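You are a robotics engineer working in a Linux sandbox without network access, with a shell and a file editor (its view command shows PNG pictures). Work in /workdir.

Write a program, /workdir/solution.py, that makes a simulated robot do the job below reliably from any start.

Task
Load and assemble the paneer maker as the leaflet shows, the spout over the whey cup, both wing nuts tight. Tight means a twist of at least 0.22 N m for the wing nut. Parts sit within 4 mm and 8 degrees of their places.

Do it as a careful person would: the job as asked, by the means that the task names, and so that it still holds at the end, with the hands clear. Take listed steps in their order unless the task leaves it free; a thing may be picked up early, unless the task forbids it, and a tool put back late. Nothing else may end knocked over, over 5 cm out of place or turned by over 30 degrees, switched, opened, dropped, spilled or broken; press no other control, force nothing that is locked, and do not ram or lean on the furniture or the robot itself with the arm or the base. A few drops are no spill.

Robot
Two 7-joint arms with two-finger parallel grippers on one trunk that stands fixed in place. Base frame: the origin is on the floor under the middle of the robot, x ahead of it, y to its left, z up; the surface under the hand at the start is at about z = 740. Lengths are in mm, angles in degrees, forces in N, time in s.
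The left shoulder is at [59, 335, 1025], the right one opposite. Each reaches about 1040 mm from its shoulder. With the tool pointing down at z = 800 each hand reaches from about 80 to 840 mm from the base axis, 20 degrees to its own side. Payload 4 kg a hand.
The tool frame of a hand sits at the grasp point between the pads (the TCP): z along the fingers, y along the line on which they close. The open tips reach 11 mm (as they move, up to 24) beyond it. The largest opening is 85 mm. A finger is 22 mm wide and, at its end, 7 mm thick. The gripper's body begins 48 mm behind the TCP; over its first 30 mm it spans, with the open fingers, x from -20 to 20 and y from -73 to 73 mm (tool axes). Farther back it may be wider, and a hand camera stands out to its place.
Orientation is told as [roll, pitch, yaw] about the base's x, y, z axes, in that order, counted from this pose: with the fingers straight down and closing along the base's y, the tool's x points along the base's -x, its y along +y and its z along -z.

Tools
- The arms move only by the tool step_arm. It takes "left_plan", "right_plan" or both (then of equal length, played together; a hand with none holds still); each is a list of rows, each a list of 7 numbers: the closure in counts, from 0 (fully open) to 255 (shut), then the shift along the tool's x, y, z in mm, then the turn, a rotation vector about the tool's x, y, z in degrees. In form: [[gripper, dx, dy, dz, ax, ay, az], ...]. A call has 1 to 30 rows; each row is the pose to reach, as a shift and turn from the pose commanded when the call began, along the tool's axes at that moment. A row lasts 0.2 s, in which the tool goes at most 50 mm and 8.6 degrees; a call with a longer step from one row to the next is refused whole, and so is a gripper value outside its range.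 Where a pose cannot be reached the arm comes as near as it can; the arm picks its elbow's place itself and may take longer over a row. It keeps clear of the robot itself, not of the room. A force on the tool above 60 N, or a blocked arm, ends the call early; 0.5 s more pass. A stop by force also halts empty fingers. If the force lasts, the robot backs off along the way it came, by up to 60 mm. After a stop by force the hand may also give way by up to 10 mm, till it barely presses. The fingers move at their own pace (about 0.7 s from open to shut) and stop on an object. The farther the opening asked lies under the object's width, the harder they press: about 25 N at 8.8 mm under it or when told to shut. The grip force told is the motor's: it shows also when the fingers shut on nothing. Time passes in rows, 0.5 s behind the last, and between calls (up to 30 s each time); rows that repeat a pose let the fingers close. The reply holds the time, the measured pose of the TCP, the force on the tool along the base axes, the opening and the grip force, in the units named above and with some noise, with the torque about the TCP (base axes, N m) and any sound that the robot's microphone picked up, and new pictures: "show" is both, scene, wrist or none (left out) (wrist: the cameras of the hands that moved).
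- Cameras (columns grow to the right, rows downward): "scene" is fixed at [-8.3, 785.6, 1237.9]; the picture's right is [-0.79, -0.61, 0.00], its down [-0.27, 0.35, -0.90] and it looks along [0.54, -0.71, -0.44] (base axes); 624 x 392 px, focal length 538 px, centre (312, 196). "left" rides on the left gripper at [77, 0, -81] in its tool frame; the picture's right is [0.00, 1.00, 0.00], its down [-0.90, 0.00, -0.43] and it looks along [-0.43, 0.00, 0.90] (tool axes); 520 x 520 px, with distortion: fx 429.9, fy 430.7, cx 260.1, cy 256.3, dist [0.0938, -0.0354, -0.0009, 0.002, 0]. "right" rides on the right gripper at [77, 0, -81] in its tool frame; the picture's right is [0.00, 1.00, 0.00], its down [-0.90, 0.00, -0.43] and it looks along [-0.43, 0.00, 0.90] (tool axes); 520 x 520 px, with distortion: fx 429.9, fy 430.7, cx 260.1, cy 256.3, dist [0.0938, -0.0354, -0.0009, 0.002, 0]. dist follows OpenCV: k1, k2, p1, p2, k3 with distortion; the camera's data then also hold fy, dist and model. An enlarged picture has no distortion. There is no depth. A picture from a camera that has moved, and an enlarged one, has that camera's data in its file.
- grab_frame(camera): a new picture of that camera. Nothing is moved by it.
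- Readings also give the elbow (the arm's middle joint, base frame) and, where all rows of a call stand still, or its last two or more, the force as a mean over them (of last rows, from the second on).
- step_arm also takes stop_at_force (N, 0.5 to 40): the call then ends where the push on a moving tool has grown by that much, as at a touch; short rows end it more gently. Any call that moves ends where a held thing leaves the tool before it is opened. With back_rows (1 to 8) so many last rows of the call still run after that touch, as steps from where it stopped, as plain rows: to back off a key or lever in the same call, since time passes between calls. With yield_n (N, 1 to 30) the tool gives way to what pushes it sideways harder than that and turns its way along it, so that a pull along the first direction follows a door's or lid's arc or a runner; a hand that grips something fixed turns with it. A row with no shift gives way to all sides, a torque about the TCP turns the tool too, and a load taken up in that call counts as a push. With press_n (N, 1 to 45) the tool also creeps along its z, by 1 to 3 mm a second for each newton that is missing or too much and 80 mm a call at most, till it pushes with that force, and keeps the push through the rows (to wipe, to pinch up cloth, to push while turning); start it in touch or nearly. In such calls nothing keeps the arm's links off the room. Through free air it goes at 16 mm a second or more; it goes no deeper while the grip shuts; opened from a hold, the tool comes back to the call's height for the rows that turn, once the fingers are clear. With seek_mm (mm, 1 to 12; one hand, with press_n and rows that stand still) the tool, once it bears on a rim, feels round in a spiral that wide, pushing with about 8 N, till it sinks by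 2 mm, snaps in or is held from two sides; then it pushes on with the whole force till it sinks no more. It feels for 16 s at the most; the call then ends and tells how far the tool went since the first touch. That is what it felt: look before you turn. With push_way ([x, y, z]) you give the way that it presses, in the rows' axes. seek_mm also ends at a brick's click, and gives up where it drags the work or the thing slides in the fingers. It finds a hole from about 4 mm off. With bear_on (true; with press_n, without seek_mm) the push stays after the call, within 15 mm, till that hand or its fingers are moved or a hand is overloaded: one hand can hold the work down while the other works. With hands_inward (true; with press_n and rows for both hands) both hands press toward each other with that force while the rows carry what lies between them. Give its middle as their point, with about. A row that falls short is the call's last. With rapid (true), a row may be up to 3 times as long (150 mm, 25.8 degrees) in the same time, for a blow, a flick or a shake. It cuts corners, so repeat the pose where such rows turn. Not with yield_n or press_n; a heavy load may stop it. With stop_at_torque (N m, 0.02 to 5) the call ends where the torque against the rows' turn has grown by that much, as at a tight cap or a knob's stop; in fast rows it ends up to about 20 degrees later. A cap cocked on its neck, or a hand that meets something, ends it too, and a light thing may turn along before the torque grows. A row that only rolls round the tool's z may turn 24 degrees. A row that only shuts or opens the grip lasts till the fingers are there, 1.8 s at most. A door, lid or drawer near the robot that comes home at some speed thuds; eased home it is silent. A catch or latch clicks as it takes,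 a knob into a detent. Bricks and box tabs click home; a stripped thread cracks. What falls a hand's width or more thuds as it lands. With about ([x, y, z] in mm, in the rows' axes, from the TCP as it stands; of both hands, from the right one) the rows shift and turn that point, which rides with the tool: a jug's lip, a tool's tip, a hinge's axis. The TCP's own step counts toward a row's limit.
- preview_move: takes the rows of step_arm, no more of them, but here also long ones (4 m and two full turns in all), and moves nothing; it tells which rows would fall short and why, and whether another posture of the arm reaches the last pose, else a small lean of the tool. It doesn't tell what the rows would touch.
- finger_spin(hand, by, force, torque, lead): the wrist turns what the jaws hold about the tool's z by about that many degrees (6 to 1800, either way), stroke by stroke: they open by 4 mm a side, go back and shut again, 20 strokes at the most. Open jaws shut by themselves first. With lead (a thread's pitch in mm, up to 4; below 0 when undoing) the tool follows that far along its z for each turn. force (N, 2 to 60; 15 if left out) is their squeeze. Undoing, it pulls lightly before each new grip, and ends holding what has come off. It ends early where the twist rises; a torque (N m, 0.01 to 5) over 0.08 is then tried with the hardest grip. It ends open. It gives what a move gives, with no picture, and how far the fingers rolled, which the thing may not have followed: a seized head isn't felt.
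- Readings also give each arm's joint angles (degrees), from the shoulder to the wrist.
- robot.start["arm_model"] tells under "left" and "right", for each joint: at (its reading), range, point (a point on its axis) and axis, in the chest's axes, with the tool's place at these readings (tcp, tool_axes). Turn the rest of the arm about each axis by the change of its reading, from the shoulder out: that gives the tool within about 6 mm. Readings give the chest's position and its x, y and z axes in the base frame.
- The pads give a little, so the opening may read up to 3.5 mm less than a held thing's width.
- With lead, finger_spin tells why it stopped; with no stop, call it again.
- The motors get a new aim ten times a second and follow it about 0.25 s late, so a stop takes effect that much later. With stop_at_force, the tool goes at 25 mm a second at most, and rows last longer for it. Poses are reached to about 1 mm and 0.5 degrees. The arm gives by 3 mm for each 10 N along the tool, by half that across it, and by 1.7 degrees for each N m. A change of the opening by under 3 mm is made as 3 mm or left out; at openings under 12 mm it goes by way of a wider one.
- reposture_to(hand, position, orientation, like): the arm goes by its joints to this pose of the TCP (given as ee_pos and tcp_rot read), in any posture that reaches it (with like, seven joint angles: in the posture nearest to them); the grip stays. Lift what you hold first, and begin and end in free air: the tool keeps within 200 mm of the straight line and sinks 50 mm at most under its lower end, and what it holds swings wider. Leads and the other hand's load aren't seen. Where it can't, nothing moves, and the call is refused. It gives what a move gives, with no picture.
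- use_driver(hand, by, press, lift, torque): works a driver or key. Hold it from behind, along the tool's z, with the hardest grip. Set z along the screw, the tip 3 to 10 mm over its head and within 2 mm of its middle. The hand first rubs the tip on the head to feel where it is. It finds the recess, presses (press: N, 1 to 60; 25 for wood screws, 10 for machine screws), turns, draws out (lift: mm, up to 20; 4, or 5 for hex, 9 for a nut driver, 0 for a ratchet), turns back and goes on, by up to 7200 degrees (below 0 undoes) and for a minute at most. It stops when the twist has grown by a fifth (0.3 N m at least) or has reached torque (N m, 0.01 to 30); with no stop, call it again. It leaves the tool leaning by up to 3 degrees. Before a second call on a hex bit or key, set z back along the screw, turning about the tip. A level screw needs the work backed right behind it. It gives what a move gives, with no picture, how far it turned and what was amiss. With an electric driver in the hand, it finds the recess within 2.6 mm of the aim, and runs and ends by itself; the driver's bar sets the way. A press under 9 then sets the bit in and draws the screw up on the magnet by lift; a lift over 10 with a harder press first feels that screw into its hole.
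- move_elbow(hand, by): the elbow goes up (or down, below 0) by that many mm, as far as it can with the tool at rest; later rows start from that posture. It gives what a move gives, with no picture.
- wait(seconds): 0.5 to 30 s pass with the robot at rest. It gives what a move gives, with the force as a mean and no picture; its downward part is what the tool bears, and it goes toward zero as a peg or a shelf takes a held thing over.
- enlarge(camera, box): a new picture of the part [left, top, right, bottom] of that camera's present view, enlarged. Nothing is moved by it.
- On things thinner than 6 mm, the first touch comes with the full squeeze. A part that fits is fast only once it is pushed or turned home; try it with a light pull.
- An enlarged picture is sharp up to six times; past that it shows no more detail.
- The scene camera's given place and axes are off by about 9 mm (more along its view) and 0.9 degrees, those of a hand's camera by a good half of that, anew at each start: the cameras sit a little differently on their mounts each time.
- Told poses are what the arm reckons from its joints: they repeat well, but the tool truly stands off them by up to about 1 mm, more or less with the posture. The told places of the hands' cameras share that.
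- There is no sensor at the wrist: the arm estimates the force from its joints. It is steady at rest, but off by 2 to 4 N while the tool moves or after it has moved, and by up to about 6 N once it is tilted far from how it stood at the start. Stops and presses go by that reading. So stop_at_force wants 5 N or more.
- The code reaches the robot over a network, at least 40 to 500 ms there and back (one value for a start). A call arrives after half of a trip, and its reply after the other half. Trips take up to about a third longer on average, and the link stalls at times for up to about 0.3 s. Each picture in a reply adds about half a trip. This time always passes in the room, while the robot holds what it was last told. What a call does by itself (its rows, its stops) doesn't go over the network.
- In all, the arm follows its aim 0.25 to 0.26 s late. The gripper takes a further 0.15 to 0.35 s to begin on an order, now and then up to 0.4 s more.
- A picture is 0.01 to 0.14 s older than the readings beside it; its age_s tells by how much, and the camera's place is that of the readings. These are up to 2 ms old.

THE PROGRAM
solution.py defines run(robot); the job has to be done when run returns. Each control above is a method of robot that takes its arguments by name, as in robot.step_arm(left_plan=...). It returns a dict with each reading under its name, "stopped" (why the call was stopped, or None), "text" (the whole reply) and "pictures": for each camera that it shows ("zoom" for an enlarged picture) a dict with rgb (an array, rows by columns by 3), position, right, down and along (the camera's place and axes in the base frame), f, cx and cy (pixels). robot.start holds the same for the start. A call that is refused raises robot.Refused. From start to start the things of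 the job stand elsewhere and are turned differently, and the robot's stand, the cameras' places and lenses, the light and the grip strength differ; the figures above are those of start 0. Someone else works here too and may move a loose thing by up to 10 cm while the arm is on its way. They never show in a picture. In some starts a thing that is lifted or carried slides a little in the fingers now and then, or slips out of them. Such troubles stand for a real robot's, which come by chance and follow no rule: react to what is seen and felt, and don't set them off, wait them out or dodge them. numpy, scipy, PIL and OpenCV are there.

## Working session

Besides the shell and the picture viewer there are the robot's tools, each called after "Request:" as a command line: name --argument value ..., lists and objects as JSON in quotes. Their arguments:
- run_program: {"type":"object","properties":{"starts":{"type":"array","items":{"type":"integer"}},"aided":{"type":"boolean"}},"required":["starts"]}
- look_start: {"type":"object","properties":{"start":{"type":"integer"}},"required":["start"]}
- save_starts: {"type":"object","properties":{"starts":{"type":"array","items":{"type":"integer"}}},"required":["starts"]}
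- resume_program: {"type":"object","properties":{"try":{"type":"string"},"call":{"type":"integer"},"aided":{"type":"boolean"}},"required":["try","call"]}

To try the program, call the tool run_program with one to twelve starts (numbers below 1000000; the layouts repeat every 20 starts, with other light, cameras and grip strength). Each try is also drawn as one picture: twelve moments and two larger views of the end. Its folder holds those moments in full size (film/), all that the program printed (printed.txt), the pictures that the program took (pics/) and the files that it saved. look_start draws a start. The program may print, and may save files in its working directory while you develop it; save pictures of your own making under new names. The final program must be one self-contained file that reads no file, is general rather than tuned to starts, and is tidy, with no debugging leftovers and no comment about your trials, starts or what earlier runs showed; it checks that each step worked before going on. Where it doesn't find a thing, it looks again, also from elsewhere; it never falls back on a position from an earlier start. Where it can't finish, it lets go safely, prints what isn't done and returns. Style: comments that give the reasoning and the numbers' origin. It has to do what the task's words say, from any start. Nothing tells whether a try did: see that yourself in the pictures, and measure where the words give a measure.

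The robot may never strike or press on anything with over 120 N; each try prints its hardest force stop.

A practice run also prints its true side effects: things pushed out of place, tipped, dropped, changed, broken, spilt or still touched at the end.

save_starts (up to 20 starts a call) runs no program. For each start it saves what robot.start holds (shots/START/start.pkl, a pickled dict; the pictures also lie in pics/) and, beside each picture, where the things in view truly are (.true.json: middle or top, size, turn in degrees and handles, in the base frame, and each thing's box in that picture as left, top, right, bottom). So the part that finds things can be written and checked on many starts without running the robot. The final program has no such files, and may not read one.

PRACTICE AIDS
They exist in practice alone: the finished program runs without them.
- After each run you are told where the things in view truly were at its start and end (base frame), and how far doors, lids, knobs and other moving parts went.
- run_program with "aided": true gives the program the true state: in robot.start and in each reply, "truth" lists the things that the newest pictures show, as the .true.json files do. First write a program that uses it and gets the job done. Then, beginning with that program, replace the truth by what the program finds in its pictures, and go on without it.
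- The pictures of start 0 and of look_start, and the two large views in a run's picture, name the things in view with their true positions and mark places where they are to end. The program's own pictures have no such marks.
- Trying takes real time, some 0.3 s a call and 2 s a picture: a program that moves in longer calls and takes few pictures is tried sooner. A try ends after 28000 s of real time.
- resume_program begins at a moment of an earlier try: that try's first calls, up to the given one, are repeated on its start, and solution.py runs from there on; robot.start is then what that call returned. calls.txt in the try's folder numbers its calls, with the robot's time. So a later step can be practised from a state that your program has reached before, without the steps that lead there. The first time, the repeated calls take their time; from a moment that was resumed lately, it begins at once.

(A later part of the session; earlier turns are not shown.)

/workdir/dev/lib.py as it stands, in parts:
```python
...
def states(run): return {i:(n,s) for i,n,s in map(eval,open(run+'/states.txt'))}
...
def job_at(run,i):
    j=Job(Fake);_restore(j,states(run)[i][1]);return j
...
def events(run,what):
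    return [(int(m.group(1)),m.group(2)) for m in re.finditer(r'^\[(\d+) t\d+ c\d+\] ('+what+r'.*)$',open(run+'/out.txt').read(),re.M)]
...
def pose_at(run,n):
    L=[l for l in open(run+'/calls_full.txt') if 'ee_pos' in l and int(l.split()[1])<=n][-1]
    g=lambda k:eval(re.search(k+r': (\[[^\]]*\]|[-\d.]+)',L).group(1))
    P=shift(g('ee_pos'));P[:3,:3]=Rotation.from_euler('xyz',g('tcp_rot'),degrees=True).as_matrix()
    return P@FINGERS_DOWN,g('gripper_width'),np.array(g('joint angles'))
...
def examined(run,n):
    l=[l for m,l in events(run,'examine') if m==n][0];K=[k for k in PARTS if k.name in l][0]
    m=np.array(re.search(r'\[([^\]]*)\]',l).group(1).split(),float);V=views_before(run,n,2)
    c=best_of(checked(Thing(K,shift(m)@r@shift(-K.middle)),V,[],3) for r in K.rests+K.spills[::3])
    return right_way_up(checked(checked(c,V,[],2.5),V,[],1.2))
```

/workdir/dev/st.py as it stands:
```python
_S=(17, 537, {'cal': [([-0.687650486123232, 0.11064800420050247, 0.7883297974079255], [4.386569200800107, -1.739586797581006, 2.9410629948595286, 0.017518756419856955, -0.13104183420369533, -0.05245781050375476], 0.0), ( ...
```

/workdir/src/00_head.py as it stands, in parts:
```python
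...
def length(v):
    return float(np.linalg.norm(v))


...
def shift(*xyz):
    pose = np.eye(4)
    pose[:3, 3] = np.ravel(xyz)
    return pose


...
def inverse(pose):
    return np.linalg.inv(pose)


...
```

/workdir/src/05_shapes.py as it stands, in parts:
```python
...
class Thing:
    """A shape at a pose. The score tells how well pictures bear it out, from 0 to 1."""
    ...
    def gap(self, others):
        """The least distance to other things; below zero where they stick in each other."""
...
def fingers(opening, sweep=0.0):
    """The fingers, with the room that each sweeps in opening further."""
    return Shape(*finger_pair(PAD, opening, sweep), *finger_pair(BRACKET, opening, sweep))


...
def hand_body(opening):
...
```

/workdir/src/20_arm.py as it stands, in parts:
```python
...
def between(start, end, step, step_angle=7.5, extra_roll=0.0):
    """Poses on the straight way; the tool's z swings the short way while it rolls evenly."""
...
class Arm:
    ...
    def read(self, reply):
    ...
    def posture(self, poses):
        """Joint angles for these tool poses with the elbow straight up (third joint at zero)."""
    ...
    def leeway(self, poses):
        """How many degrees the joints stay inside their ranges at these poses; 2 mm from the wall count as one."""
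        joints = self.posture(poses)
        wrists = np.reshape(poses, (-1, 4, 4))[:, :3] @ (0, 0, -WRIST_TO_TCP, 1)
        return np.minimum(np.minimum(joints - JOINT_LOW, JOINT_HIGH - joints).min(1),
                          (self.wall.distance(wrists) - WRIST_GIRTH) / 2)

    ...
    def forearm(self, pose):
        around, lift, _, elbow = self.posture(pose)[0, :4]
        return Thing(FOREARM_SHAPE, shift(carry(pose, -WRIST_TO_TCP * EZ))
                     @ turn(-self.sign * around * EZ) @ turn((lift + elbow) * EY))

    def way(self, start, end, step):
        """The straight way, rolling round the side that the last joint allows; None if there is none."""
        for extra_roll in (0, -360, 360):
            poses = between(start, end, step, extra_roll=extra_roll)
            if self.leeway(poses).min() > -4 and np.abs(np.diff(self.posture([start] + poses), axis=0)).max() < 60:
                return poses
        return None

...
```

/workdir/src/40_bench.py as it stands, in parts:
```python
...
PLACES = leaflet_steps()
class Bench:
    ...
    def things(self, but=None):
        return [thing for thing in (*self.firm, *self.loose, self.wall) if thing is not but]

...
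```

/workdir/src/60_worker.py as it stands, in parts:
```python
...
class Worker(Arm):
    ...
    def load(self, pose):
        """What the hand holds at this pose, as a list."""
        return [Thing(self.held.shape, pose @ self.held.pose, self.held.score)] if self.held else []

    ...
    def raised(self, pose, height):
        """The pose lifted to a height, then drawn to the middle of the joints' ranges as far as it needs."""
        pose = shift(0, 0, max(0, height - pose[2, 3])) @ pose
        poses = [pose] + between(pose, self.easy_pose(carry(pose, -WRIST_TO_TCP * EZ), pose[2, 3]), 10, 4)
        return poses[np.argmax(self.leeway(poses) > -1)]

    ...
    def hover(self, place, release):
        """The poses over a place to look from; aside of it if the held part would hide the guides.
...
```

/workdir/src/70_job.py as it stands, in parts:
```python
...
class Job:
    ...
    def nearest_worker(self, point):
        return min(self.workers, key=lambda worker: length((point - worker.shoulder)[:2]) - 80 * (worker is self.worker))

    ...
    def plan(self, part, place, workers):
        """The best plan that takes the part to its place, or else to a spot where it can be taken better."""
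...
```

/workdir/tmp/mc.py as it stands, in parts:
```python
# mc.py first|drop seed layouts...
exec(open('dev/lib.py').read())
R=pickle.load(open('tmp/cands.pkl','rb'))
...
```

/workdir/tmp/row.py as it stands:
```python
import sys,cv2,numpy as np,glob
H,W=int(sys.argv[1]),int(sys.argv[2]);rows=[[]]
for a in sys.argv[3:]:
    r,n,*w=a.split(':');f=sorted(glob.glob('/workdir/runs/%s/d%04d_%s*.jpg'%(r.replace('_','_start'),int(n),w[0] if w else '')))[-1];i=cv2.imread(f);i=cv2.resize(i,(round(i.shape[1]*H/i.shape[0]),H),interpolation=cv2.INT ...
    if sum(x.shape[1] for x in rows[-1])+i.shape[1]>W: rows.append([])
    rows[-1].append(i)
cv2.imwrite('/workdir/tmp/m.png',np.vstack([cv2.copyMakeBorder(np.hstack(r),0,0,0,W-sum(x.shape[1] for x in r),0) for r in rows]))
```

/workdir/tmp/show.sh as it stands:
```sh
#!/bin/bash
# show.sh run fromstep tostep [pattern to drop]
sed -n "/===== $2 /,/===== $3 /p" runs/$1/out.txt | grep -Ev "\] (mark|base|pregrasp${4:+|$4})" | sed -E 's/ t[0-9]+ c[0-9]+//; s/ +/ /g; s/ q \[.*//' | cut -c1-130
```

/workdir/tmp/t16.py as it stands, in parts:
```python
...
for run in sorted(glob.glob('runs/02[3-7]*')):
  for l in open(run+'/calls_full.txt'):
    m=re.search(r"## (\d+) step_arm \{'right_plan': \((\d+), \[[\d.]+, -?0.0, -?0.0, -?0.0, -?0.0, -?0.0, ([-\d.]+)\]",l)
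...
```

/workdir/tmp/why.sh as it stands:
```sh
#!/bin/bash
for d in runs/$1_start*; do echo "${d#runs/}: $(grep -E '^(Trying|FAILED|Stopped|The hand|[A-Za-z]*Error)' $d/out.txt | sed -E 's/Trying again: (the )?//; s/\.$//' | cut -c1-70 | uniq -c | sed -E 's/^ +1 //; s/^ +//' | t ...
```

Request:
run_program --starts '[41,44,45,46,47,52,55,56,57,58]'

```text
start 41: the program ran to its end; ended at 1837 s after 968 calls; force stops 0; side effects: none; picture: runs/029_start41/film.png
truly, at the start (base frame, mm): paneer maker base middle [418.0, 61.0, 846.0], turned 1.0 degrees; drip dish middle [595.0, 480.0, 756.0], turned 167.0 degrees; whey cup middle [314.0, -235.0, 759.0], turned 173.0 degrees; drain disc middle [322.0, 485.0, 751.0], turned -46.0 degrees; cake of curd middle [421.0, 456.0, 758.0], turned -154.0 degrees; drain disc middle [365.0, 356.0, 754.0], turned -95.0 degrees; cake of curd middle [326.0, 270.0, 758.0], turned 175.0 degrees; cheese hoop middle [593.0, 268.0, 781.0], turned 122.0 degrees; follower middle [437.0, 268.0, 768.0], turned 151.0 degrees; press bar middle [562.0, -210.0, 757.0], turned -90.0 degrees; spring seat middle [405.0, -129.0, 754.0], turned -76.0 degrees; press spring middle [630.0, -166.0, 748.0], turned 104.0 degrees; thick washer middle [502.0, -177.0, 752.0], turned 11.0 degrees; spring seat middle [437.0, -292.0, 754.0], turned -35.0 degrees; press spring middle [338.0, -163.0, 765.0], turned 47.0 degrees; thick washer middle [377.0, -261.0, 752.0], turned -70.0 degrees
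truly, at the end (base frame, mm): paneer maker base middle [417.0, 60.0, 846.0], turned 1.0 degrees; drip dish middle [417.0, 74.0, 798.0], turned 1.0 degrees; cake of curd middle [417.0, 86.0, 834.0], turned 140.0 degrees; drain disc middle [417.0, 86.0, 798.0], turned -152.0 degrees; cheese hoop middle [416.0, 87.0, 825.0], turned 91.0 degrees; follower middle [417.0, 88.0, 860.0], turned 127.0 degrees; press bar middle [417.0, 85.0, 886.0], turned 1.0 degrees; spring seat middle [497.0, 87.0, 897.0], turned -62.0 degrees; press spring middle [497.0, 86.0, 916.0], turned 178.0 degrees; spring seat middle [337.0, 84.0, 897.0], turned 15.0 degrees; press spring middle [337.0, 83.0, 916.0], turned -9.0 degrees; thick washer middle [337.0, 84.0, 933.0], turned -29.0 degrees; wing nut middle [337.0, 84.0, 946.0], turned -76.0 degrees; wing nut middle [497.0, 86.0, 946.0], turned 169.0 degrees; curd board middle [464.0, 349.0, 745.0], turned -95.0 degrees; spring board middle [467.0, -210.0, 751.0], turned -90.0 degrees
4 retries; The paneer maker is loaded and assembled, and both wing nuts are tight.

start 44: the program ran to its end; ended at 410 s after 261 calls; force stops 0; side effects: none; picture: runs/029_start44/film.png
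truly, at the start (base frame, mm): paneer maker base middle [645.0, 73.0, 846.0], turned -1.0 degrees; drip dish middle [815.0, 497.0, 758.0], turned -8.0 degrees; whey cup middle [638.0, -278.0, 762.0], turned -171.0 degrees; drain disc middle [773.0, 246.0, 751.0], turned -45.0 degrees; cake of curd middle [668.0, 465.0, 758.0], turned -90.0 degrees; drain disc middle [557.0, 375.0, 754.0], turned -94.0 degrees; cake of curd middle [532.0, 248.0, 754.0], turned 24.0 degrees; cheese hoop middle [756.0, 380.0, 781.0], turned -113.0 degrees; follower middle [590.0, 486.0, 768.0], turned -142.0 degrees; press bar middle [798.0, -241.0, 757.0], turned 86.0 degrees; spring seat middle [724.0, -266.0, 754.0], turned -55.0 degrees; press spring middle [567.0, -125.0, 765.0], turned -90.0 degrees; thick washer middle [567.0, -248.0, 752.0], turned -132.0 degrees; spring seat middle [701.0, -173.0, 754.0], turned 167.0 degrees; press spring middle [539.0, -162.0, 765.0], turned 102.0 degrees; thick washer middle [701.0, -120.0, 752.0], turned 91.0 degrees
truly, at the end (base frame, mm): paneer maker base middle [645.0, 73.0, 846.0], turned -1.0 degrees; drip dish middle [815.0, 497.0, 758.0], turned -8.0 degrees; whey cup middle [638.0, -278.0, 762.0], turned -171.0 degrees; drain disc middle [773.0, 246.0, 751.0], turned -45.0 degrees; cake of curd middle [668.0, 465.0, 758.0], turned -90.0 degrees; drain disc middle [557.0, 375.0, 754.0], turned -94.0 degrees; cake of curd middle [532.0, 248.0, 754.0], turned 24.0 degrees; cheese hoop middle [756.0, 380.0, 781.0], turned -113.0 degrees; follower middle [590.0, 486.0, 768.0], turned -142.0 degrees; press bar middle [798.0, -241.0, 757.0], turned 86.0 degrees; spring seat middle [724.0, -266.0, 754.0], turned -55.0 degrees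; press spring middle [567.0, -125.0, 765.0], turned -90.0 degrees; spring seat middle [701.0, -173.0, 754.0], turned 167.0 degrees; press spring middle [539.0, -162.0, 765.0], turned 102.0 degrees; wing nut middle [547.0, -199.0, 758.0], turned -174.0 degrees; wing nut middle [587.0, -303.0, 760.0], turned -90.0 degrees
12 retries; Stopped, as the whey cup could not be fitted. Not done: fitting a whey cup, fitting a drip dish, fitting a drain disc, fitting a cake of curd, fitting

start 45: the program ran to its end; ended at 1312 s after 728 calls; force stops 0; side effects: none; picture: runs/029_start45/film.png
truly, at the start (base frame, mm): paneer maker base middle [525.0, -13.0, 846.0], turned -82.0 degrees; drip dish middle [663.0, 349.0, 757.0], turned -84.0 degrees; whey cup middle [489.0, -401.0, 762.0], turned 140.0 degrees; drain disc middle [674.0, 247.0, 750.0], turned 151.0 degrees; cake of curd middle [420.0, 389.0, 758.0], turned -33.0 degrees; drain disc middle [545.0, 412.0, 750.0], turned 128.0 degrees; cake of curd middle [497.0, 268.0, 758.0], turned -90.0 degrees; cheese hoop middle [592.0, 184.0, 781.0], turned 93.0 degrees; follower middle [360.0, 169.0, 764.0], turned 79.0 degrees; press bar middle [612.0, -254.0, 757.0], turned -76.0 degrees; spring seat middle [661.0, -384.0, 751.0], turned -138.0 degrees; press spring middle [457.0, -350.0, 765.0], turned -4.0 degrees; thick washer middle [474.0, -242.0, 752.0], turned 111.0 degrees; spring seat middle [577.0, -399.0, 754.0], turned -38.0 degrees; press spring middle [544.0, -290.0, 765.0], turned 141.0 degrees; thick washer middle [517.0, -226.0, 752.0], turned -13.0 degrees
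truly, at the end (base frame, mm): paneer maker base middle [525.0, -13.0, 846.0], turned -82.0 degrees; drip dish middle [539.0, -11.0, 798.0], turned -82.0 degrees; whey cup middle [468.0, -22.0, 774.0], turned 160.0 degrees; drain disc middle [551.0, -9.0, 822.0], turned 110.0 degrees; cake of curd middle [551.0, -10.0, 834.0], turned -77.0 degrees; drain disc middle [550.0, -9.0, 798.0], turned 35.0 degrees; cake of curd middle [551.0, -10.0, 810.0], turned -108.0 degrees; cheese hoop middle [551.0, -9.0, 825.0], turned 72.0 degrees; follower middle [550.0, -9.0, 860.0], turned 11.0 degrees; press bar middle [550.0, -9.0, 886.0], turned 98.0 degrees; spring seat middle [539.0, 69.0, 897.0], turned -68.0 degrees; press spring middle [562.0, -88.0, 916.0], turned 21.0 degrees; thick washer middle [561.0, -89.0, 933.0], turned 120.0 degrees; spring seat middle [562.0, -88.0, 897.0], turned -5.0 degrees; press spring middle [538.0, 69.0, 916.0], turned 158.0 degrees; thick washer middle [539.0, 69.0, 933.0], turned 16.0 degrees
22 retries; Stopped, as the wing nut could not be fitted. Not done: fitting a wing nut, tightening a wing nut, tightening a wing nut.

start 46: the program ran to its end; ended at 1361 s after 701 calls; force stops 0; side effects: none; picture: runs/029_start46/film.png
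truly, at the start (base frame, mm): paneer maker base middle [693.0, -137.0, 846.0], turned 16.0 degrees; drip dish middle [740.0, 309.0, 758.0], turned -171.0 degrees; whey cup middle [697.0, -496.0, 762.0], turned -88.0 degrees; drain disc middle [824.0, 165.0, 750.0], turned -165.0 degrees; cake of curd middle [637.0, 311.0, 755.0], turned 80.0 degrees; drain disc middle [563.0, 165.0, 754.0], turned -85.0 degrees; cake of curd middle [669.0, 63.0, 758.0], turned -3.0 degrees; cheese hoop middle [812.0, 58.0, 777.0], turned -109.0 degrees; follower middle [516.0, 64.0, 764.0], turned 164.0 degrees; press bar middle [790.0, -470.0, 757.0], turned 89.0 degrees; spring seat middle [724.0, -351.0, 754.0], turned 82.0 degrees; press spring middle [651.0, -449.0, 765.0], turned 64.0 degrees; thick washer middle [657.0, -362.0, 752.0], turned -178.0 degrees; spring seat middle [714.0, -411.0, 754.0], turned 12.0 degrees; press spring middle [508.0, -434.0, 748.0], turned -82.0 degrees; thick washer middle [576.0, -334.0, 752.0], turned -4.0 degrees
truly, at the end (base frame, mm): paneer maker base middle [694.0, -139.0, 846.0], turned 15.0 degrees; drip dish middle [689.0, -126.0, 798.0], turned 16.0 degrees; whey cup middle [708.0, -195.0, 774.0], turned -104.0 degrees; drain disc middle [686.0, -116.0, 822.0], turned 117.0 degrees; cake of curd middle [686.0, -115.0, 834.0], turned 46.0 degrees; drain disc middle [686.0, -114.0, 798.0], turned -65.0 degrees; cake of curd middle [686.0, -113.0, 810.0], turned 17.0 degrees; cheese hoop middle [686.0, -115.0, 825.0], turned -21.0 degrees; follower middle [686.0, -115.0, 860.0], turned -50.0 degrees; press bar middle [686.0, -115.0, 886.0], turned -165.0 degrees; spring seat middle [610.0, -136.0, 897.0], turned 75.0 degrees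; press spring middle [610.0, -136.0, 916.0], turned -161.0 degrees; thick washer middle [764.0, -94.0, 933.0], turned -99.0 degrees; spring seat middle [764.0, -93.0, 897.0], turned 3.0 degrees; press spring middle [763.0, -93.0, 916.0], turned 105.0 degrees; thick washer middle [610.0, -136.0, 933.0], turned 67.0 degrees
6 retries; Stopped, as a wing nut could not be tightened. Not done: tightening a wing nut, tightening a wing nut.

start 47: the program ran to its end; ended at 1607 s after 889 calls; force stops 0; side effects: none; picture: runs/029_start47/film.png
truly, at the start (base frame, mm): paneer maker base middle [654.0, 107.0, 846.0], turned 89.0 degrees; drip dish middle [604.0, 503.0, 758.0], turned 16.0 degrees; whey cup middle [642.0, -259.0, 762.0], turned 5.0 degrees; drain disc middle [476.0, 493.0, 751.0], turned 14.0 degrees; cake of curd middle [478.0, 393.0, 755.0], turned -108.0 degrees; drain disc middle [497.0, 265.0, 754.0], turned 135.0 degrees; cake of curd middle [611.0, 395.0, 758.0], turned -88.0 degrees; cheese hoop middle [744.0, 329.0, 781.0], turned -36.0 degrees; follower middle [613.0, 285.0, 768.0], turned 90.0 degrees; press bar middle [730.0, -163.0, 757.0], turned -71.0 degrees; spring seat middle [487.0, -121.0, 754.0], turned 40.0 degrees; press spring middle [488.0, -282.0, 765.0], turned 120.0 degrees; thick washer middle [760.0, -296.0, 751.0], turned 44.0 degrees; spring seat middle [650.0, -195.0, 754.0], turned -153.0 degrees; press spring middle [609.0, -190.0, 765.0], turned -97.0 degrees; thick washer middle [462.0, -208.0, 742.0], turned -9.0 degrees
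truly, at the end (base frame, mm): paneer maker base middle [653.0, 107.0, 846.0], turned 89.0 degrees; drip dish middle [640.0, 109.0, 798.0], turned 91.0 degrees; whey cup middle [712.0, 106.0, 774.0], turned 48.0 degrees; cake of curd middle [630.0, 108.0, 834.0], turned -163.0 degrees; drain disc middle [629.0, 109.0, 798.0], turned 163.0 degrees; cake of curd middle [630.0, 109.0, 810.0], turned -134.0 degrees; cheese hoop middle [629.0, 110.0, 825.0], turned -77.0 degrees; follower middle [629.0, 110.0, 860.0], turned 61.0 degrees; press bar middle [629.0, 108.0, 886.0], turned 89.0 degrees; spring seat middle [627.0, 27.0, 897.0], turned -85.0 degrees; press spring middle [631.0, 187.0, 916.0], turned -126.0 degrees; thick washer middle [627.0, 27.0, 933.0], turned 139.0 degrees; spring seat middle [630.0, 188.0, 897.0], turned 112.0 degrees; press spring middle [627.0, 27.0, 916.0], turned 51.0 degrees; thick washer middle [629.0, 187.0, 933.0], turned -25.0 degrees; wing nut middle [627.0, 27.0, 946.0], turned 153.0 degrees
2 retries; The paneer maker is loaded and assembled, and both wing nuts are tight.

start 52: the program ran to its end; ended at 1500 s after 824 calls; force stops 0; side effects: none; picture: runs/029_start52/film.png
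truly, at the start (base frame, mm): paneer maker base middle [687.0, -13.0, 846.0], turned -87.0 degrees; drip dish middle [816.0, 376.0, 758.0], turned -142.0 degrees; whey cup middle [729.0, -380.0, 762.0], turned 9.0 degrees; drain disc middle [567.0, 397.0, 754.0], turned 92.0 degrees; cake of curd middle [679.0, 351.0, 758.0], turned -99.0 degrees; drain disc middle [550.0, 255.0, 754.0], turned 53.0 degrees; cake of curd middle [670.0, 152.0, 758.0], turned -124.0 degrees; cheese hoop middle [691.0, 234.0, 781.0], turned 167.0 degrees; follower middle [528.0, 146.0, 763.0], turned 148.0 degrees; press bar middle [784.0, -240.0, 757.0], turned 69.0 degrees; spring seat middle [513.0, -401.0, 744.0], turned -43.0 degrees; press spring middle [642.0, -303.0, 765.0], turned -74.0 degrees; thick washer middle [664.0, -221.0, 752.0], turned 55.0 degrees; spring seat middle [518.0, -256.0, 750.0], turned -71.0 degrees; press spring middle [622.0, -266.0, 765.0], turned -58.0 degrees; thick washer middle [604.0, -219.0, 752.0], turned 66.0 degrees
truly, at the end (base frame, mm): paneer maker base middle [687.0, -13.0, 846.0], turned -88.0 degrees; drip dish middle [702.0, -13.0, 798.0], turned -87.0 degrees; whey cup middle [628.0, -16.0, 774.0], turned 23.0 degrees; drain disc middle [712.0, -12.0, 822.0], turned 93.0 degrees; cake of curd middle [712.0, -13.0, 834.0], turned -146.0 degrees; drain disc middle [712.0, -13.0, 798.0], turned 81.0 degrees; cake of curd middle [712.0, -13.0, 810.0], turned 108.0 degrees; cheese hoop middle [712.0, -12.0, 825.0], turned 128.0 degrees; follower middle [712.0, -12.0, 860.0], turned -177.0 degrees; press bar middle [713.0, -12.0, 886.0], turned 92.0 degrees; spring seat middle [710.0, 68.0, 897.0], turned -156.0 degrees; press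 spring middle [710.0, 67.0, 916.0], turned 8.0 degrees; thick washer middle [710.0, 68.0, 933.0], turned 122.0 degrees; wing nut middle [709.0, 67.0, 946.0], turned 74.0 degrees
1 retries; The paneer maker is loaded and assembled, and both wing nuts are tight.

start 55: the program ran to its end; ended at 1462 s after 789 calls; force stops 0; side effects: pp nut0 on the floor; picture: runs/029_start55/film.png
truly, at the start (base frame, mm): paneer maker base middle [597.0, 6.0, 846.0], turned -15.0 degrees; drip dish middle [707.0, 342.0, 758.0], turned -94.0 degrees; whey cup middle [589.0, -381.0, 762.0], turned 166.0 degrees; drain disc middle [469.0, 406.0, 754.0], turned -29.0 degrees; cake of curd middle [564.0, 410.0, 758.0], turned 126.0 degrees; drain disc middle [433.0, 209.0, 754.0], turned -31.0 degrees; cake of curd middle [545.0, 294.0, 758.0], turned -92.0 degrees; cheese hoop middle [666.0, 234.0, 781.0], turned -96.0 degrees; follower middle [539.0, 220.0, 768.0], turned 107.0 degrees; press bar middle [709.0, -390.0, 757.0], turned 127.0 degrees; spring seat middle [505.0, -233.0, 754.0], turned -38.0 degrees; press spring middle [549.0, -244.0, 765.0], turned 159.0 degrees; thick washer middle [617.0, -228.0, 752.0], turned 122.0 degrees; spring seat middle [540.0, -310.0, 754.0], turned 105.0 degrees; press spring middle [516.0, -364.0, 765.0], turned 72.0 degrees; thick washer middle [588.0, -275.0, 752.0], turned -88.0 degrees
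truly, at the end (base frame, mm): paneer maker base middle [597.0, 6.0, 846.0], turned -15.0 degrees; drip dish middle [601.0, 18.0, 798.0], turned -15.0 degrees; whey cup middle [582.0, -51.0, 774.0], turned -137.0 degrees; drain disc middle [604.0, 30.0, 822.0], turned -85.0 degrees; cake of curd middle [605.0, 29.0, 834.0], turned 73.0 degrees; drain disc middle [604.0, 30.0, 798.0], turned -78.0 degrees; cake of curd middle [604.0, 29.0, 810.0], turned 144.0 degrees; cheese hoop middle [604.0, 31.0, 825.0], turned -130.0 degrees; follower middle [604.0, 31.0, 860.0], turned 75.0 degrees; press bar middle [603.0, 30.0, 886.0], turned 165.0 degrees; spring seat middle [526.0, 51.0, 897.0], turned -11.0 degrees; press spring middle [526.0, 51.0, 916.0], turned -162.0 degrees; thick washer middle [527.0, 51.0, 933.0], turned 153.0 degrees; spring seat middle [681.0, 9.0, 897.0], turned -158.0 degrees; press spring middle [681.0, 9.0, 916.0], turned 31.0 degrees; thick washer middle [680.0, 9.0, 933.0], turned -128.0 degrees
12 retries; Stopped, as the wing nut could not be fitted. Not done: fitting a wing nut, tightening a wing nut, tightening a wing nut.

start 56: the program ran to its end; ended at 1835 s after 875 calls; force stops 0; side effects: none; picture: runs/029_start56/film.png
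truly, at the start (base frame, mm): paneer maker base middle [571.0, 59.0, 846.0], turned 164.0 degrees; drip dish middle [712.0, 487.0, 758.0], turned -166.0 degrees; whey cup middle [569.0, -280.0, 762.0], turned -159.0 degrees; drain disc middle [426.0, 260.0, 752.0], turned 152.0 degrees; cake of curd middle [594.0, 481.0, 758.0], turned 32.0 degrees; drain disc middle [410.0, 508.0, 744.0], turned 170.0 degrees; cake of curd middle [684.0, 317.0, 758.0], turned -151.0 degrees; cheese hoop middle [511.0, 469.0, 781.0], turned 174.0 degrees; follower middle [457.0, 344.0, 768.0], turned -110.0 degrees; press bar middle [662.0, -210.0, 757.0], turned -90.0 degrees; spring seat middle [411.0, -290.0, 744.0], turned 67.0 degrees; press spring middle [603.0, -155.0, 765.0], turned -18.0 degrees; thick washer middle [539.0, -191.0, 752.0], turned -109.0 degrees; press spring middle [501.0, -188.0, 765.0], turned -86.0 degrees; thick washer middle [504.0, -248.0, 752.0], turned 159.0 degrees; wing nut middle [455.0, -254.0, 758.0], turned 90.0 degrees
truly, at the end (base frame, mm): paneer maker base middle [571.0, 59.0, 846.0], turned 164.0 degrees; drip dish middle [567.0, 45.0, 798.0], turned 165.0 degrees; whey cup middle [587.0, 115.0, 774.0], turned -120.0 degrees; drain disc middle [565.0, 36.0, 822.0], turned 130.0 degrees; cake of curd middle [565.0, 36.0, 834.0], turned -29.0 degrees; drain disc middle [564.0, 35.0, 798.0], turned 64.0 degrees; cake of curd middle [564.0, 35.0, 810.0], turned 132.0 degrees; cheese hoop middle [564.0, 36.0, 825.0], turned 110.0 degrees; follower middle [564.0, 35.0, 860.0], turned -162.0 degrees; press bar middle [565.0, 35.0, 886.0], turned 164.0 degrees; spring seat middle [641.0, 13.0, 897.0], turned -139.0 degrees; press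 spring middle [642.0, 13.0, 916.0], turned 138.0 degrees; thick washer middle [641.0, 13.0, 933.0], turned -49.0 degrees; wing nut middle [641.0, 13.0, 946.0], turned 117.0 degrees
2 retries; The paneer maker is loaded and assembled, and both wing nuts are tight.

start 57: the program ran to its end; ended at 1695 s after 866 calls; force stops 0; side effects: none; picture: runs/029_start57/film.png
truly, at the start (base frame, mm): paneer maker base middle [481.0, -33.0, 846.0], turned 98.0 degrees; drip dish middle [632.0, 392.0, 757.0], turned 33.0 degrees; whey cup middle [534.0, -361.0, 762.0], turned 120.0 degrees; drain disc middle [394.0, 325.0, 751.0], turned -114.0 degrees; cake of curd middle [396.0, 140.0, 754.0], turned 148.0 degrees; drain disc middle [489.0, 350.0, 754.0], turned 36.0 degrees; cake of curd middle [528.0, 254.0, 758.0], turned -88.0 degrees; cheese hoop middle [647.0, 215.0, 781.0], turned -31.0 degrees; follower middle [550.0, 180.0, 768.0], turned 175.0 degrees; press bar middle [658.0, -350.0, 757.0], turned -131.0 degrees; spring seat middle [447.0, -336.0, 754.0], turned 0.0 degrees; press spring middle [364.0, -352.0, 755.0], turned 104.0 degrees; thick washer middle [570.0, -217.0, 752.0], turned 166.0 degrees; spring seat middle [373.0, -267.0, 752.0], turned 92.0 degrees; press spring middle [608.0, -227.0, 765.0], turned -67.0 degrees; thick washer middle [444.0, -282.0, 752.0], turned -180.0 degrees
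truly, at the end (base frame, mm): paneer maker base middle [439.0, -48.0, 846.0], turned 59.0 degrees; drip dish middle [428.0, -41.0, 798.0], turned 60.0 degrees; whey cup middle [489.0, -77.0, 774.0], turned 115.0 degrees; drain disc middle [420.0, -39.0, 822.0], turned 168.0 degrees; cake of curd middle [419.0, -38.0, 834.0], turned -104.0 degrees; drain disc middle [419.0, -37.0, 798.0], turned -32.0 degrees; cake of curd middle [419.0, -38.0, 810.0], turned -121.0 degrees; cheese hoop middle [419.0, -38.0, 825.0], turned -101.0 degrees; follower middle [420.0, -39.0, 860.0], turned 107.0 degrees; press bar middle [418.0, -35.0, 886.0], turned -121.0 degrees; spring seat middle [460.0, 34.0, 897.0], turned 0.0 degrees; press spring middle [460.0, 34.0, 916.0], turned 57.0 degrees; thick washer middle [377.0, -103.0, 933.0], turned 148.0 degrees; spring seat middle [377.0, -103.0, 897.0], turned -27.0 degrees; press spring middle [377.0, -103.0, 916.0], turned -89.0 degrees; thick washer middle [460.0, 34.0, 933.0], turned -180.0 degrees
3 retries; Stopped, as a wing nut could not be tightened. Not done: tightening a wing nut, tightening a wing nut.

start 58: the program ran to its end; ended at 1381 s after 692 calls; force stops 0; side effects: none; picture: runs/029_start58/film.png
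truly, at the start (base frame, mm): paneer maker base middle [661.0, -63.0, 846.0], turned -1.0 degrees; drip dish middle [776.0, 313.0, 758.0], turned -164.0 degrees; whey cup middle [641.0, -433.0, 762.0], turned -92.0 degrees; drain disc middle [542.0, 229.0, 754.0], turned -112.0 degrees; cake of curd middle [643.0, 272.0, 758.0], turned -83.0 degrees; drain disc middle [520.0, 111.0, 750.0], turned 132.0 degrees; cake of curd middle [652.0, 191.0, 758.0], turned -83.0 degrees; cheese hoop middle [792.0, 147.0, 781.0], turned -52.0 degrees; follower middle [622.0, 105.0, 768.0], turned -83.0 degrees; press bar middle [799.0, -447.0, 756.0], turned 54.0 degrees; spring seat middle [801.0, -283.0, 752.0], turned 54.0 degrees; press spring middle [526.0, -442.0, 765.0], turned -172.0 degrees; thick washer middle [683.0, -279.0, 752.0], turned -92.0 degrees; spring seat middle [618.0, -293.0, 754.0], turned -123.0 degrees; press spring middle [525.0, -321.0, 765.0], turned -107.0 degrees; thick washer middle [677.0, -367.0, 752.0], turned -107.0 degrees
truly, at the end (base frame, mm): paneer maker base middle [661.0, -63.0, 846.0], turned -1.0 degrees; drip dish middle [662.0, -49.0, 798.0], turned 0.0 degrees; whey cup middle [660.0, -122.0, 774.0], turned -11.0 degrees; drain disc middle [662.0, -38.0, 798.0], turned -101.0 degrees; cake of curd middle [662.0, -38.0, 834.0], turned -132.0 degrees; drain disc middle [662.0, -38.0, 822.0], turned -6.0 degrees; cake of curd middle [662.0, -38.0, 810.0], turned -167.0 degrees; cheese hoop middle [661.0, -38.0, 825.0], turned -70.0 degrees; follower middle [661.0, -38.0, 860.0], turned 148.0 degrees; press bar middle [662.0, -38.0, 886.0], turned -1.0 degrees; spring seat middle [582.0, -37.0, 897.0], turned 147.0 degrees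; press spring middle [582.0, -37.0, 916.0], turned -128.0 degrees; thick washer middle [582.0, -36.0, 933.0], turned -84.0 degrees; spring seat middle [741.0, -41.0, 897.0], turned -2.0 degrees; press spring middle [742.0, -41.0, 916.0], turned -155.0 degrees; thick washer middle [742.0, -40.0, 933.0], turned -132.0 degrees
8 retries; Stopped, as a wing nut could not be tightened. Not done: tightening a wing nut, tightening a wing nut.
```

```bash
cd /workdir; tmp/why.sh 029 | cut -c1-420; grep -c leant runs/029*/calls_full.txt | sed 's|runs/029_start||; s|/calls_full.txt||' | tr '\n' ' '; grep -c '\] elbow' runs/029*/out.txt | sed 's|runs/029_start||; s|/out.txt||' | tr '\n' ' '; echo; tmp/show.sh 029_start44 0 1 | head -8; grep -m6 '\] base' runs/029_start44/out.txt | cut -c1-120
```

```text
029_start41: jaws closed to 28 mm, which is not the wing nut;2 wing nut is not in the fingers;there is no way to take the wing nut;
029_start44: whey cup is not where it seemed to be;arm cannot get there;whey cup is not where it seemed to be;no whey cup is to be seen;whey cup is not where it seemed to be;arm cannot get there;2 whey cup is not where it seemed to be;no whey cup is to be seen;3 arm cannot get there;Stopped, as the whey cup could not be fitted. Not done: fitting a whey;
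029_start45: whey cup is no longer where it was;whey cup is not where it seemed to be;20 arm cannot get there;Stopped, as the wing nut could not be fitted. Not done: fitting a wing;
029_start46: arm cannot get there;cake of curd does not sit right;press spring is not in the fingers;3 wing nut is out of reach;Stopped, as a wing nut could not be tightened. Not done: tightening a ;
029_start47: 2 cake of curd is not in the fingers;
029_start52: jaws closed to 47 mm, which is not the cake of curd;
029_start55: wing nut is not in the fingers;2 wing nut is not where it seemed to be;jaws closed to 6 mm, which is not the wing nut;wing nut is not where it seemed to be;there is no way to take the wing nut;3 wing nut is not where it seemed to be;no wing nut is to be seen;2 wing nut is not where it seemed to be;Stopped, as the wing nut could not be fitted. Not done: fitting a wing;
029_start56: spring seat is no longer where it was;spring seat is not where it seemed to be;
029_start57: 3 wing nut is not between the fingers;Stopped, as a wing nut could not be tightened. Not done: tightening a ;
029_start58: drip dish is not in the fingers;drain disc is not in the fingers;spring seat is no longer where it was;spring seat is not where it seemed to be;wing nut does not go into its place;3 wing nut is out of reach;Stopped, as a wing nut could not be tightened. Not done: tightening a ;
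41:0 44:0 45:0 46:0 47:0 52:0 55:0 56:0 57:0 58:0 41:0 44:0 45:1 46:0 47:1 52:0 55:0 56:2 57:1 58:0 
[70] step ===== 0 whey cup
[82] survey [613. 42. 751.]
 whey cup s=0.30 [643.5 16.2 768.8] tilt 169 gap -7.1
[90] examine whey cup s=0.31 [645.3 15.6 769.7] tilt 158 moved [ 1.72 -0.66 0.88] gap -9.4
Trying again: the whey cup is not where it seemed to be.
[102] survey [689. 386. 745.]
[103] stuck (True, None, array([ 3.1, -8.6, 2.8, 104.4, 0.4, 84.3, -0.5]))
[104] stuck (True, None, array([ 3.1, -8.8, 2.8, 102.6, 0.5, 86.2, -0.5]))
[86 t194 c46] base left s=0.55 [644.62  73.84 740.  ] moved [-0.45  0.17  0.  ] 0.21
```

```bash
cd /workdir; head -22 runs/029_start44/out.txt | sed -E 's/ +/ /g' | cut -c1-130 | grep -v "^ [dcf]"; grep -B3 -m2 stuck runs/029_start45/out.txt | sed -E 's/ +/ /g' | cut -c1-220;  grep -B2 -m2 stuck runs/029_start46/out.txt | sed -E 's/ +/ /g' | cut -c1-220
```

```text
[54 t136 c14] fixture base s=0.54 [645.1 73.7 846. ] tilt 0 base s=0.17 [645.2 9.9 846. ] tilt 0
[54 t136 c14] fixture curd board s=0.38 [686.8 385.7 745. ] tilt 0 curd board s=0.20 [612.7 296.1 745. ] tilt 0
[54 t136 c15] fixture spring board s=0.41 [612.5 41.5 751. ] tilt 0 spring board s=0.38 [ 668.4 -208.3 751. ] tilt 0
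[58 t148 c21] survey [687. 386. 745.]
[70 t159 c37] survey [613. 42. 751.]
 press spring s=0.64 [ 537.9 -162.8 763.2] tilt 4 gap 7.6
 press spring s=0.60 [ 565.5 -128.4 756.1] tilt 39 gap -0.7
 thick washer s=0.48 [ 700.8 -119.8 749.6] tilt 12 gap 4.8
 spring seat s=0.46 [ 700.8 -173.4 750.5] tilt 18 gap 2.7
 thick washer s=0.37 [ 808.7 -144.7 756.5] tilt 41 gap 7.1
 press bar s=0.24 [ 627.1 -100.3 752.4] tilt 16 gap -8.1
[70 t159 c37] step ===== 0 whey cup
[82 t181 c45] survey [613. 42. 751.]
 whey cup s=0.30 [643.5 16.2 768.8] tilt 169 gap -7.1
[86 t194 c46] base left s=0.55 [644.62 73.84 740. ] moved [-0.45 0.17 0. ] 0.21
[503 t880 c89] lower (0, 0) left 0.0 of 2 miss [-0.11 -0.08 0.2 ] F [-1.2 0.2 0.5] 
[510 t889 c89] examine wing nut s=0.52 [ 392.3 -309. 757.5] tilt 89 moved [ 0.04 0.18 -0.24] gap -0.3
[510 t889 c90] plan right cost 9.2 direct H [-3.92 -0. 29.16] lean 45 tilts 48 45 sweep 6.0
[511 t891 c90] stuck (True, None, array([ 31.9, 45.4, 31.3, 86.4, -10.6, 77.6, 30.6]))
[513 t896 c90] stuck (True, None, array([ 9.6, 14.6, -0.1, 77.7, 0.2, 87.8, 0.1]))
[222 t460 c59] pregrasp s=0.60 [-0.4 0.14 -0.08] q [ -0. 45. 2. 86. -8. 43. -66.]
[224 t465 c59] grip left 0.0 w 47.2 g 3.2 miss [-0.34 0.71 0.42] F [-0.7 -1.8 3. ]
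[225 t467 c59] stuck (True, None, array([ 0.5, 45.3, 2.2, 84.9, -8.8, 43.6, -66.5]))
[227 t474 c60] stuck (True, None, array([-0.3, 14.6, -2.5, 77.7, 0.6, 87.8, -0.6]))
```

```bash
cd /workdir; export OMP_NUM_THREADS=1 OPENBLAS_NUM_THREADS=1; cat >> dev/lib.py <<'E'
def why_route(w,end):
    def parts(p):
        o=round(w.opening);T=w.bench.things()
        return min((round(t.gap([x]),1),n,getattr(x.shape,'name','wall' if x is w.wall else 'other')) for n,t in zip(('fing','body','arm','load'),(Thing(fingers(o),p),Thing(hand_body(o),p),w.forearm(p),*w.load(p))) for x in T)
    print('start',parts(w.aim),'end',parts(end),end[:3,3],w.posture(end)[0].round(),'lee %.0f'%w.leeway(end)[0])
    for h in(890,995,1100):
        c=[w.aim,w.raised(w.aim,h),w.raised(end,h),end]
        print(h,[min(map(parts,L)) if (L:=w.way(a,b,40)) else 'lee %.0f'%w.leeway(between(a,b,40)).min() for a,b in itertools.pairwise(c)])
def replay(run,step,n):
    j=job_at(run,step);p=examined(run,n);b=j.bench
    b.loose.remove(min((t for t in b.loose if t.shape is p.shape),key=lambda t:length(t.middle-p.middle)));b.loose.append(p);j.worker=j.nearest_worker(p.middle)
    return j,p
E
cat > tmp/t17.py <<'E'
exec(open('dev/lib.py').read())
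run='runs/029_start45';j,p=replay(run,16,510);P=j.plan(p,PLACES[16],j.workers);w=P.worker;print(P.cost)
w.aim,w.opening,_=pose_at(run,511);why_route(w,P.grasp@shift(0,0,-42))
run='runs/029_start46';k=[i for i,(n,s) in states(run).items() if n<222][-1];n=[n for n,l in events(run,'examine') if n<222][-1]
j,p=replay(run,k,n);P=j.plan(p,PLACES[k],j.workers);w=P.worker;print(k,P.cost)
w.aim,w.opening,_=pose_at(run,225);j.bench.loose.remove(p);w.held=Thing(p.shape,inverse(P.style));w.grip=P.grip;why_route(w,w.hover(PLACES[k],P.release)[0])
E
python3 tmp/t17.py | sed 's/np.float64//g; s/  */ /g'
```

```text
10.212959678360878
start (25.0, 'arm', 'base') end ((-11.0), 'body', 'wall') [ 381.56 -346.91 802.85] [-40. 44. 0. 124. -54. 51. 10.] lee 2
890 [(25.0, 'arm', 'base'), ((-11.0), 'body', 'wall'), ((-11.0), 'body', 'wall')]
995 [(25.0, 'arm', 'base'), ((-11.0), 'body', 'wall'), ((-11.0), 'body', 'wall')]
1100 [(25.0, 'arm', 'base'), ((-11.0), 'body', 'wall'), ((-11.0), 'body', 'wall')]
5 1.3044200598335804
start (25.0, 'arm', 'base') end ((11.8), 'body', 'base') [ 673.79 -108.33 871.86] [ 37. 67. 0. 25. 3. 78. -16.] lee 9
890 [(25.0, 'arm', 'base'), ((10.7), 'body', 'base'), ((11.8), 'body', 'base')]
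995 [(25.0, 'arm', 'base'), ((23.2), 'fing', 'base'), ((3.5), 'body', 'base')]
1100 [(25.0, 'arm', 'base'), (25.0, 'arm', 'base'), ((-0.0), 'body', 'base')]
```

```bash
cd /workdir; for s in 57 41; do sed -n '/===== 17/,$p' runs/029_start$s/out.txt | grep -v "\] mark" | sed -E 's/ t[0-9]+ c[0-9]+//; s/ +/ /g; s/np.float64//; s/(\.[0-9]{2})[0-9]+/\1/g; s/nut s=([.0-9]+) \[[^]]* ([-.0-9]+) ?\] (h [-0-9]+).*/nut \1 \2 \3/' | cut -c1-100 | tr '\n' ';' | cut -c1-2600; echo; echo; done
```

```text
[603] step ===== 17 None;[608] base left s=0.54 [481.51 -33.45 740. ] moved [-1.63 0.24 0.01] -0.08;[615] nut 0.62 203.69 h 165;[622] nut 0.63 203.83 h -105;[629] nut 0.62 203.92 h -105;[636] nut 0.65 203.37 h -104;[643] nut 0.64 202.92 h -105;[650] nut 0.68 202.22 h -104;[657] nut 0.62 201.86 h -105;[664] nut 0.64 201.16 h -104;[671] nut 0.62 200.52 h -104;[678] nut 0.61 200.01 h -105;[685] nut 0.55 199.43 h -104;[692] nut 0.56 198.93 h -105;[699] nut 0.52 198.04 h -104;[706] nut 0.54 197.01 h -48;[714] twist ((0.06), 4.1, 23.6);[717] twist ((0.45), 0.8, 22.3);[721] twist ((0.21), 5.1, 23.6);[724] twist ((0.31), 1.4, 21.7);[728] twist ((0.10), 0.0, 22.3);[731] nut 0.20 196.88 h 61;Trying again: the wing nut is not between the fingers.;[736] base left s=0.50 [471.78 -40.82 740. ] moved [-6.01 10.62 -0. ] -10.40;[743] nut 0.53 196.49 h -76;[751] twist ((0.43), 0.0, 22.0);[755] twist ((-0.02), 4.4, 21.1);[758] twist ((0.08), 6.1, 21.1);[761] twist ((0.06), 7.8, 21.7);[764] twist ((0.07), 10.6, 22.0);[767] twist ((-0.04), 4.8, 22.9);[770] twist ((-0.13), 5.4, 23.2);[773] twist ((-0.03), 6.3, 23.2);[776] twist ((-0.08), 2.2, 22.3);[779] nut 0.15 196.08 h -12;Trying again: the wing nut is not between the fingers.;[784] base left s=0.38 [453.01 -46.84 740. ] moved [-6.89 18.48 -0. ] -22.74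;[791] nut 0.51 196.4 h 80;[799] twist ((0.14), 20.0, 23.6);[802] twist ((0.06), 2.8, 23.2);[805] twist ((0.17), 0.1, 22.0);[809] twist ((0.11), 0.1, 21.7);[813] twist ((-0.02), 2.6, 22.3);[816] twist ((0.06), 3.9, 22.9);[819] twist ((-0.00), 4.1, 22.9);[822] twist ((0.08), 4.0, 22.9);[825] twist ((0.13), 3.8, 22.9);[828] twist ((0.02), 3.1, 22.9);[831] twist ((0.08), 2.1, 22.9);[834] twist ((0.09), 1.3, 22.3);[841] twist ((0.06), 3.0, 22.9);[844] twist ((0.13), 3.1, 22.9);[847] twist ((0.15), 4.6, 22.9);[850] twist ((0.06), 3.9, 22.9);[853] twist ((0.16), 3.5, 23.2);[856] twist ((0.17), 41.5, 22.3);[859] twist ((-0.02), 3.3, 22.9);[862] twist ((0.18), 3.4, 22.9);[865] nut 0.17 196.43 h -112;Trying again: the wing nut is not between the fingers.;Stopped, as a wing nut could not be tightened. Not done: tightening a wing nut, tightening a wing nu;


[712] step ===== 17 None;[717] base left s=0.47 [418.36 60.67 740. ] moved [ 0.21 -0.04 0. ] -0.17;[724] nut 0.59 202.47 h 27;[731] nut 0.64 202.86 h 84;[738] nut 0.64 201.86 h 83;[745] nut 0.64 201.88 h 83;[752] nut 0.66 200.72 h 84;[759] nut 0.66 200.9 h 83;[766] nut 0.63 199.35 h 82;[773] nut 0.65 198.89 h 84;[780] nut 0.63 197.88 h 83;[787] nut 0.59 197.6 h 83;[794] nut 0.57 197.18 h 84;[801] nut 0.56 196.98 h 83;[808] nut 0.52 195.53 h 84;[819] twist ((0.05), 0.9, 22.8);[823] twist ((0.17), 0.0, 26.1);[827] twist ((0.10), 17.3, 23.1);[830] twist ((0.29), 18.8, 24.8);[833] twist ((0.64), 18.1, 24.8);[836] nut 0.56 195.44 h 168;[842] base left s=0.53 [417.2 60.38 740. ] moved [-1.16 -0.28 -0. ] -0.01;[849] nut 0.61 202.6 h -37;[856] nut 0.64 202.66 h 69;[863] nut 0.61 202.23 h 69;[870] nut 0.64 201.49 h 68;[877] nut 0.65 200.88 h 69;[884] nut 0.66 200.15 h 69;[891] nut 0.61 199.21 h 68;[898] nut 0.65 198.71 h 68;[905] nut 0.60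 198.21 h 69;[912] nut 0.61 197.84 h 68;[919] nut 0.58 196.91 h 69;[926] nut 0.57 196.37 h 69;[940] nut 0.53 195.46 h 69;[953] twist ((0.26), 2.7, 24.1);[956] twist ((0.18), 0.4, 31.7);[960] twist ((0.37), 17.6, 23.8);[963] twist ((0.77), 17.7, 23.8);[966] nut 0.50 194.8 h 104;The paneer maker is loaded and assembled, and both wing nuts are tight.;
```

```bash
cd /workdir; cat > tmp/calls.sh <<'E'
#!/bin/bash
# calls.sh run from to
awk -v a=$2 -v b=$3 '$2>=a && $2<=b' runs/$1/calls_full.txt | grep -v enlarge | sed -E "s/^## //; s/step_arm \{'[a-z]+_plan': \(([0-9]+), \[([0-9]+).0, .*, ([-0-9]+)\.[0-9]+\]\)[^}]*\}/r\1 g\2 \3/; s/=> t: [0-9.]+ \| ee_pos://; s/\| (tcp_rot|mean force|joint angles|stops so far)[^|]*//g; s/wrist_force/F/; s/ft_torque/T/; s/gripper_width/w/; s/gripper_force/g/; s/[,:]//g; s/ \| / /g" | cut -c1-${4:-130}
E
chmod +x tmp/calls.sh; tmp/calls.sh 029_start57 694 730; python3 tmp/row.py 300 1500 029_57:699 029_57:706 029_57:731 029_57:743 029_57:779
```

```text
694 r1 g105 -0  [446.3 44.1 972.3] F [0.2 -0.3 -0.6] T [-0.11 -0.03 0.04] w 50.5 g 0.1 
695 r1 g189 0  [446.4 44.2 972.3] F [0.2 -0.3 -0.6] T [-0.1 -0.04 0.03] w 22.3 g 0.0 
696 r19 g189 218  [446.0 44.7 973.1] F [0.7 0.2 -0.6] T [-0.22 0.02 0.01] w 22.3 g 0.3 
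697 r1 g105 0  [446.1 44.4 972.4] F [0.5 1.2 -0.7] T [-0.26 0.06 -0.03] w 50.5 g 0.0 
698 r19 g105 -217  [445.9 44.1 972.6] F [-0.2 -0.5 -0.1] T [0.0 -0.13 0.15] w 50.5 g 0.1 
700 r1 g105 -0  [445.9 44.3 971.4] F [0.1 -0.2 0.4] T [-0.07 0.04 0.21] w 50.5 g 0.1 
701 r1 g105 -1  [445.9 44.3 971.4] F [-0.5 0.1 -0.7] T [-0.08 -0.02 0.05] w 50.5 g 0.0 
702 r1 g189 0  [445.9 44.3 971.4] F [0.1 1.4 -0.4] T [-0.27 0.07 0.1] w 22.3 g 0.1 
703 r19 g189 219  [445.6 43.8 972.3] F [-0.6 1.9 0.7] T [-0.35 -0.09 0.34] w 22.0 g 10.0 stopped in row 15 (left hand) the torque 
704 r1 g105 0  [445.6 43.7 972.3] F [0.4 0.9 -0.2] T [-0.23 -0.08 0.04] w 50.5 g 0.1 
705 r14 g105 -161  [445.6 43.4 972.6] F [0.4 -0.4 1.3] T [-0.1 0.08 0.01] w 50.5 g 0.1 
707 r1 g105 -0  [445.9 43.0 970.0] F [0.4 0.4 0.1] T [-0.21 0.23 0.05] w 50.5 g 0.1 
708 r11 g105 123  [446.5 43.8 970.7] F [1.4 -0.4 -0.1] T [0.02 0.23 -0.05] w 50.5 g 0.1 
709 r1 g189 0  [446.6 43.8 970.6] F [1.3 -0.4 -0.1] T [0.02 0.25 -0.06] w 22.3 g 0.2 
710 r5 g189 23  [446.0 43.5 970.3] F [-0.6 -0.7 -0.8] T [0.08 0.02 0.08] w 22.3 g 0.1 
711 r5 g189 23  [446.2 43.4 970.5] F [0.9 0.5 -1.1] T [-0.06 0.18 0.51] w 22.9 g 13.7 stopped in row 5 (left hand) the torque grew
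712 r1 g189 1  [446.4 43.7 970.9] F [1.5 1.1 1.0] T [-0.22 0.19 0.05] w 29.4 g 1.5 stopped in row 1 (left hand) the held thing lef
713 r1 g189 1  [446.2 43.4 970.8] F [0.2 -0.1 -0.7] T [-0.28 -0.06 0.05] w 22.9 g 2.0 
714 r1 g189 1  [446.2 43.4 970.8] F [0.9 0.6 0.6] T [-0.21 0.17 0.27] w 23.6 g 4.1 
715 r1 g189 1  [446.1 43.6 970.8] F [1.8 0.2 0.3] T [-0.17 0.48 0.64] w 23.6 g 20.5 
716 r1 g189 1  [446.2 43.6 970.8] F [1.0 -0.7 -0.1] T [-0.2 0.17 0.8] w 23.6 g 19.7 
717 r1 g189 1  [446.6 43.5 971.1] F [1.5 -0.1 0.2] T [-0.01 0.1 0.1] w 22.3 g 0.8 stopped in row 1 (left hand) the held thing left
718 r5 g189 23  [446.7 44.1 971.1] F [-0.2 -0.5 0.1] T [0.07 -0.09 0.43] w 23.6 g 13.0 stopped in row 3 (left hand) the torque gre
719 r1 g189 1  [447.7 44.0 971.5] F [1.2 1.6 -0.6] T [-0.41 0.07 0.18] w 22.3 g 1.0 stopped in row 1 (left hand) the held thing le
720 r1 g189 1  [447.7 44.1 971.5] F [1.2 1.2 -0.3] T [-0.4 0.28 0.13] w 22.9 g 2.8 
721 r1 g189 1  [447.7 44.1 971.4] F [0.9 -0.8 -1.9] T [0.0 0.17 0.49] w 23.6 g 5.1 
722 r1 g189 1  [447.7 44.3 971.5] F [0.7 -2.9 -0.9] T [0.28 0.18 0.91] w 23.6 g 21.3 
723 r1 g189 1  [447.4 43.9 971.7] F [-1.0 -0.3 0.2] T [-0.06 -0.14 0.1] w 23.9 g 0.1 stopped in row 1 (left hand) the held thing l
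724 r1 g189 1  [448.3 44.2 972.0] F [3.6 0.0 -0.5] T [-0.09 0.03 0.11] w 21.7 g 1.4 
725 r5 g189 23  [448.8 49.3 972.3] F [-2.8 8.2 4.0] T [-0.02 0.15 0.3] w 19.5 g 9.0 stopped in row 3 (left hand) the torque grew b
726 r1 g189 1  [449.6 48.6 972.3] F [1.4 3.8 0.4] T [0.07 0.09 0.28] w 22.3 g 0.2 
727 r1 g189 1  [449.7 48.8 972.3] F [-0.2 4.0 1.7] T [0.13 -0.16 0.15] w 22.3 g 0.4 
728 r1 g189 1  [449.8 48.9 972.5] F [0.1 6.1 1.7] T [-0.19 0.0 0.04] w 22.3 g 0.0 
729 r1 g105 0  [449.9 49.1 972.6] F [0.6 0.8 1.5] T [-0.15 0.09 -0.03] w 50.5 g 0.0 
730 r17 g105 -201  [449.0 46.0 972.3] F [2.2 -0.2 -0.1] T [-0.08 0.37 0.01] w 50.5 g 0.1 
```

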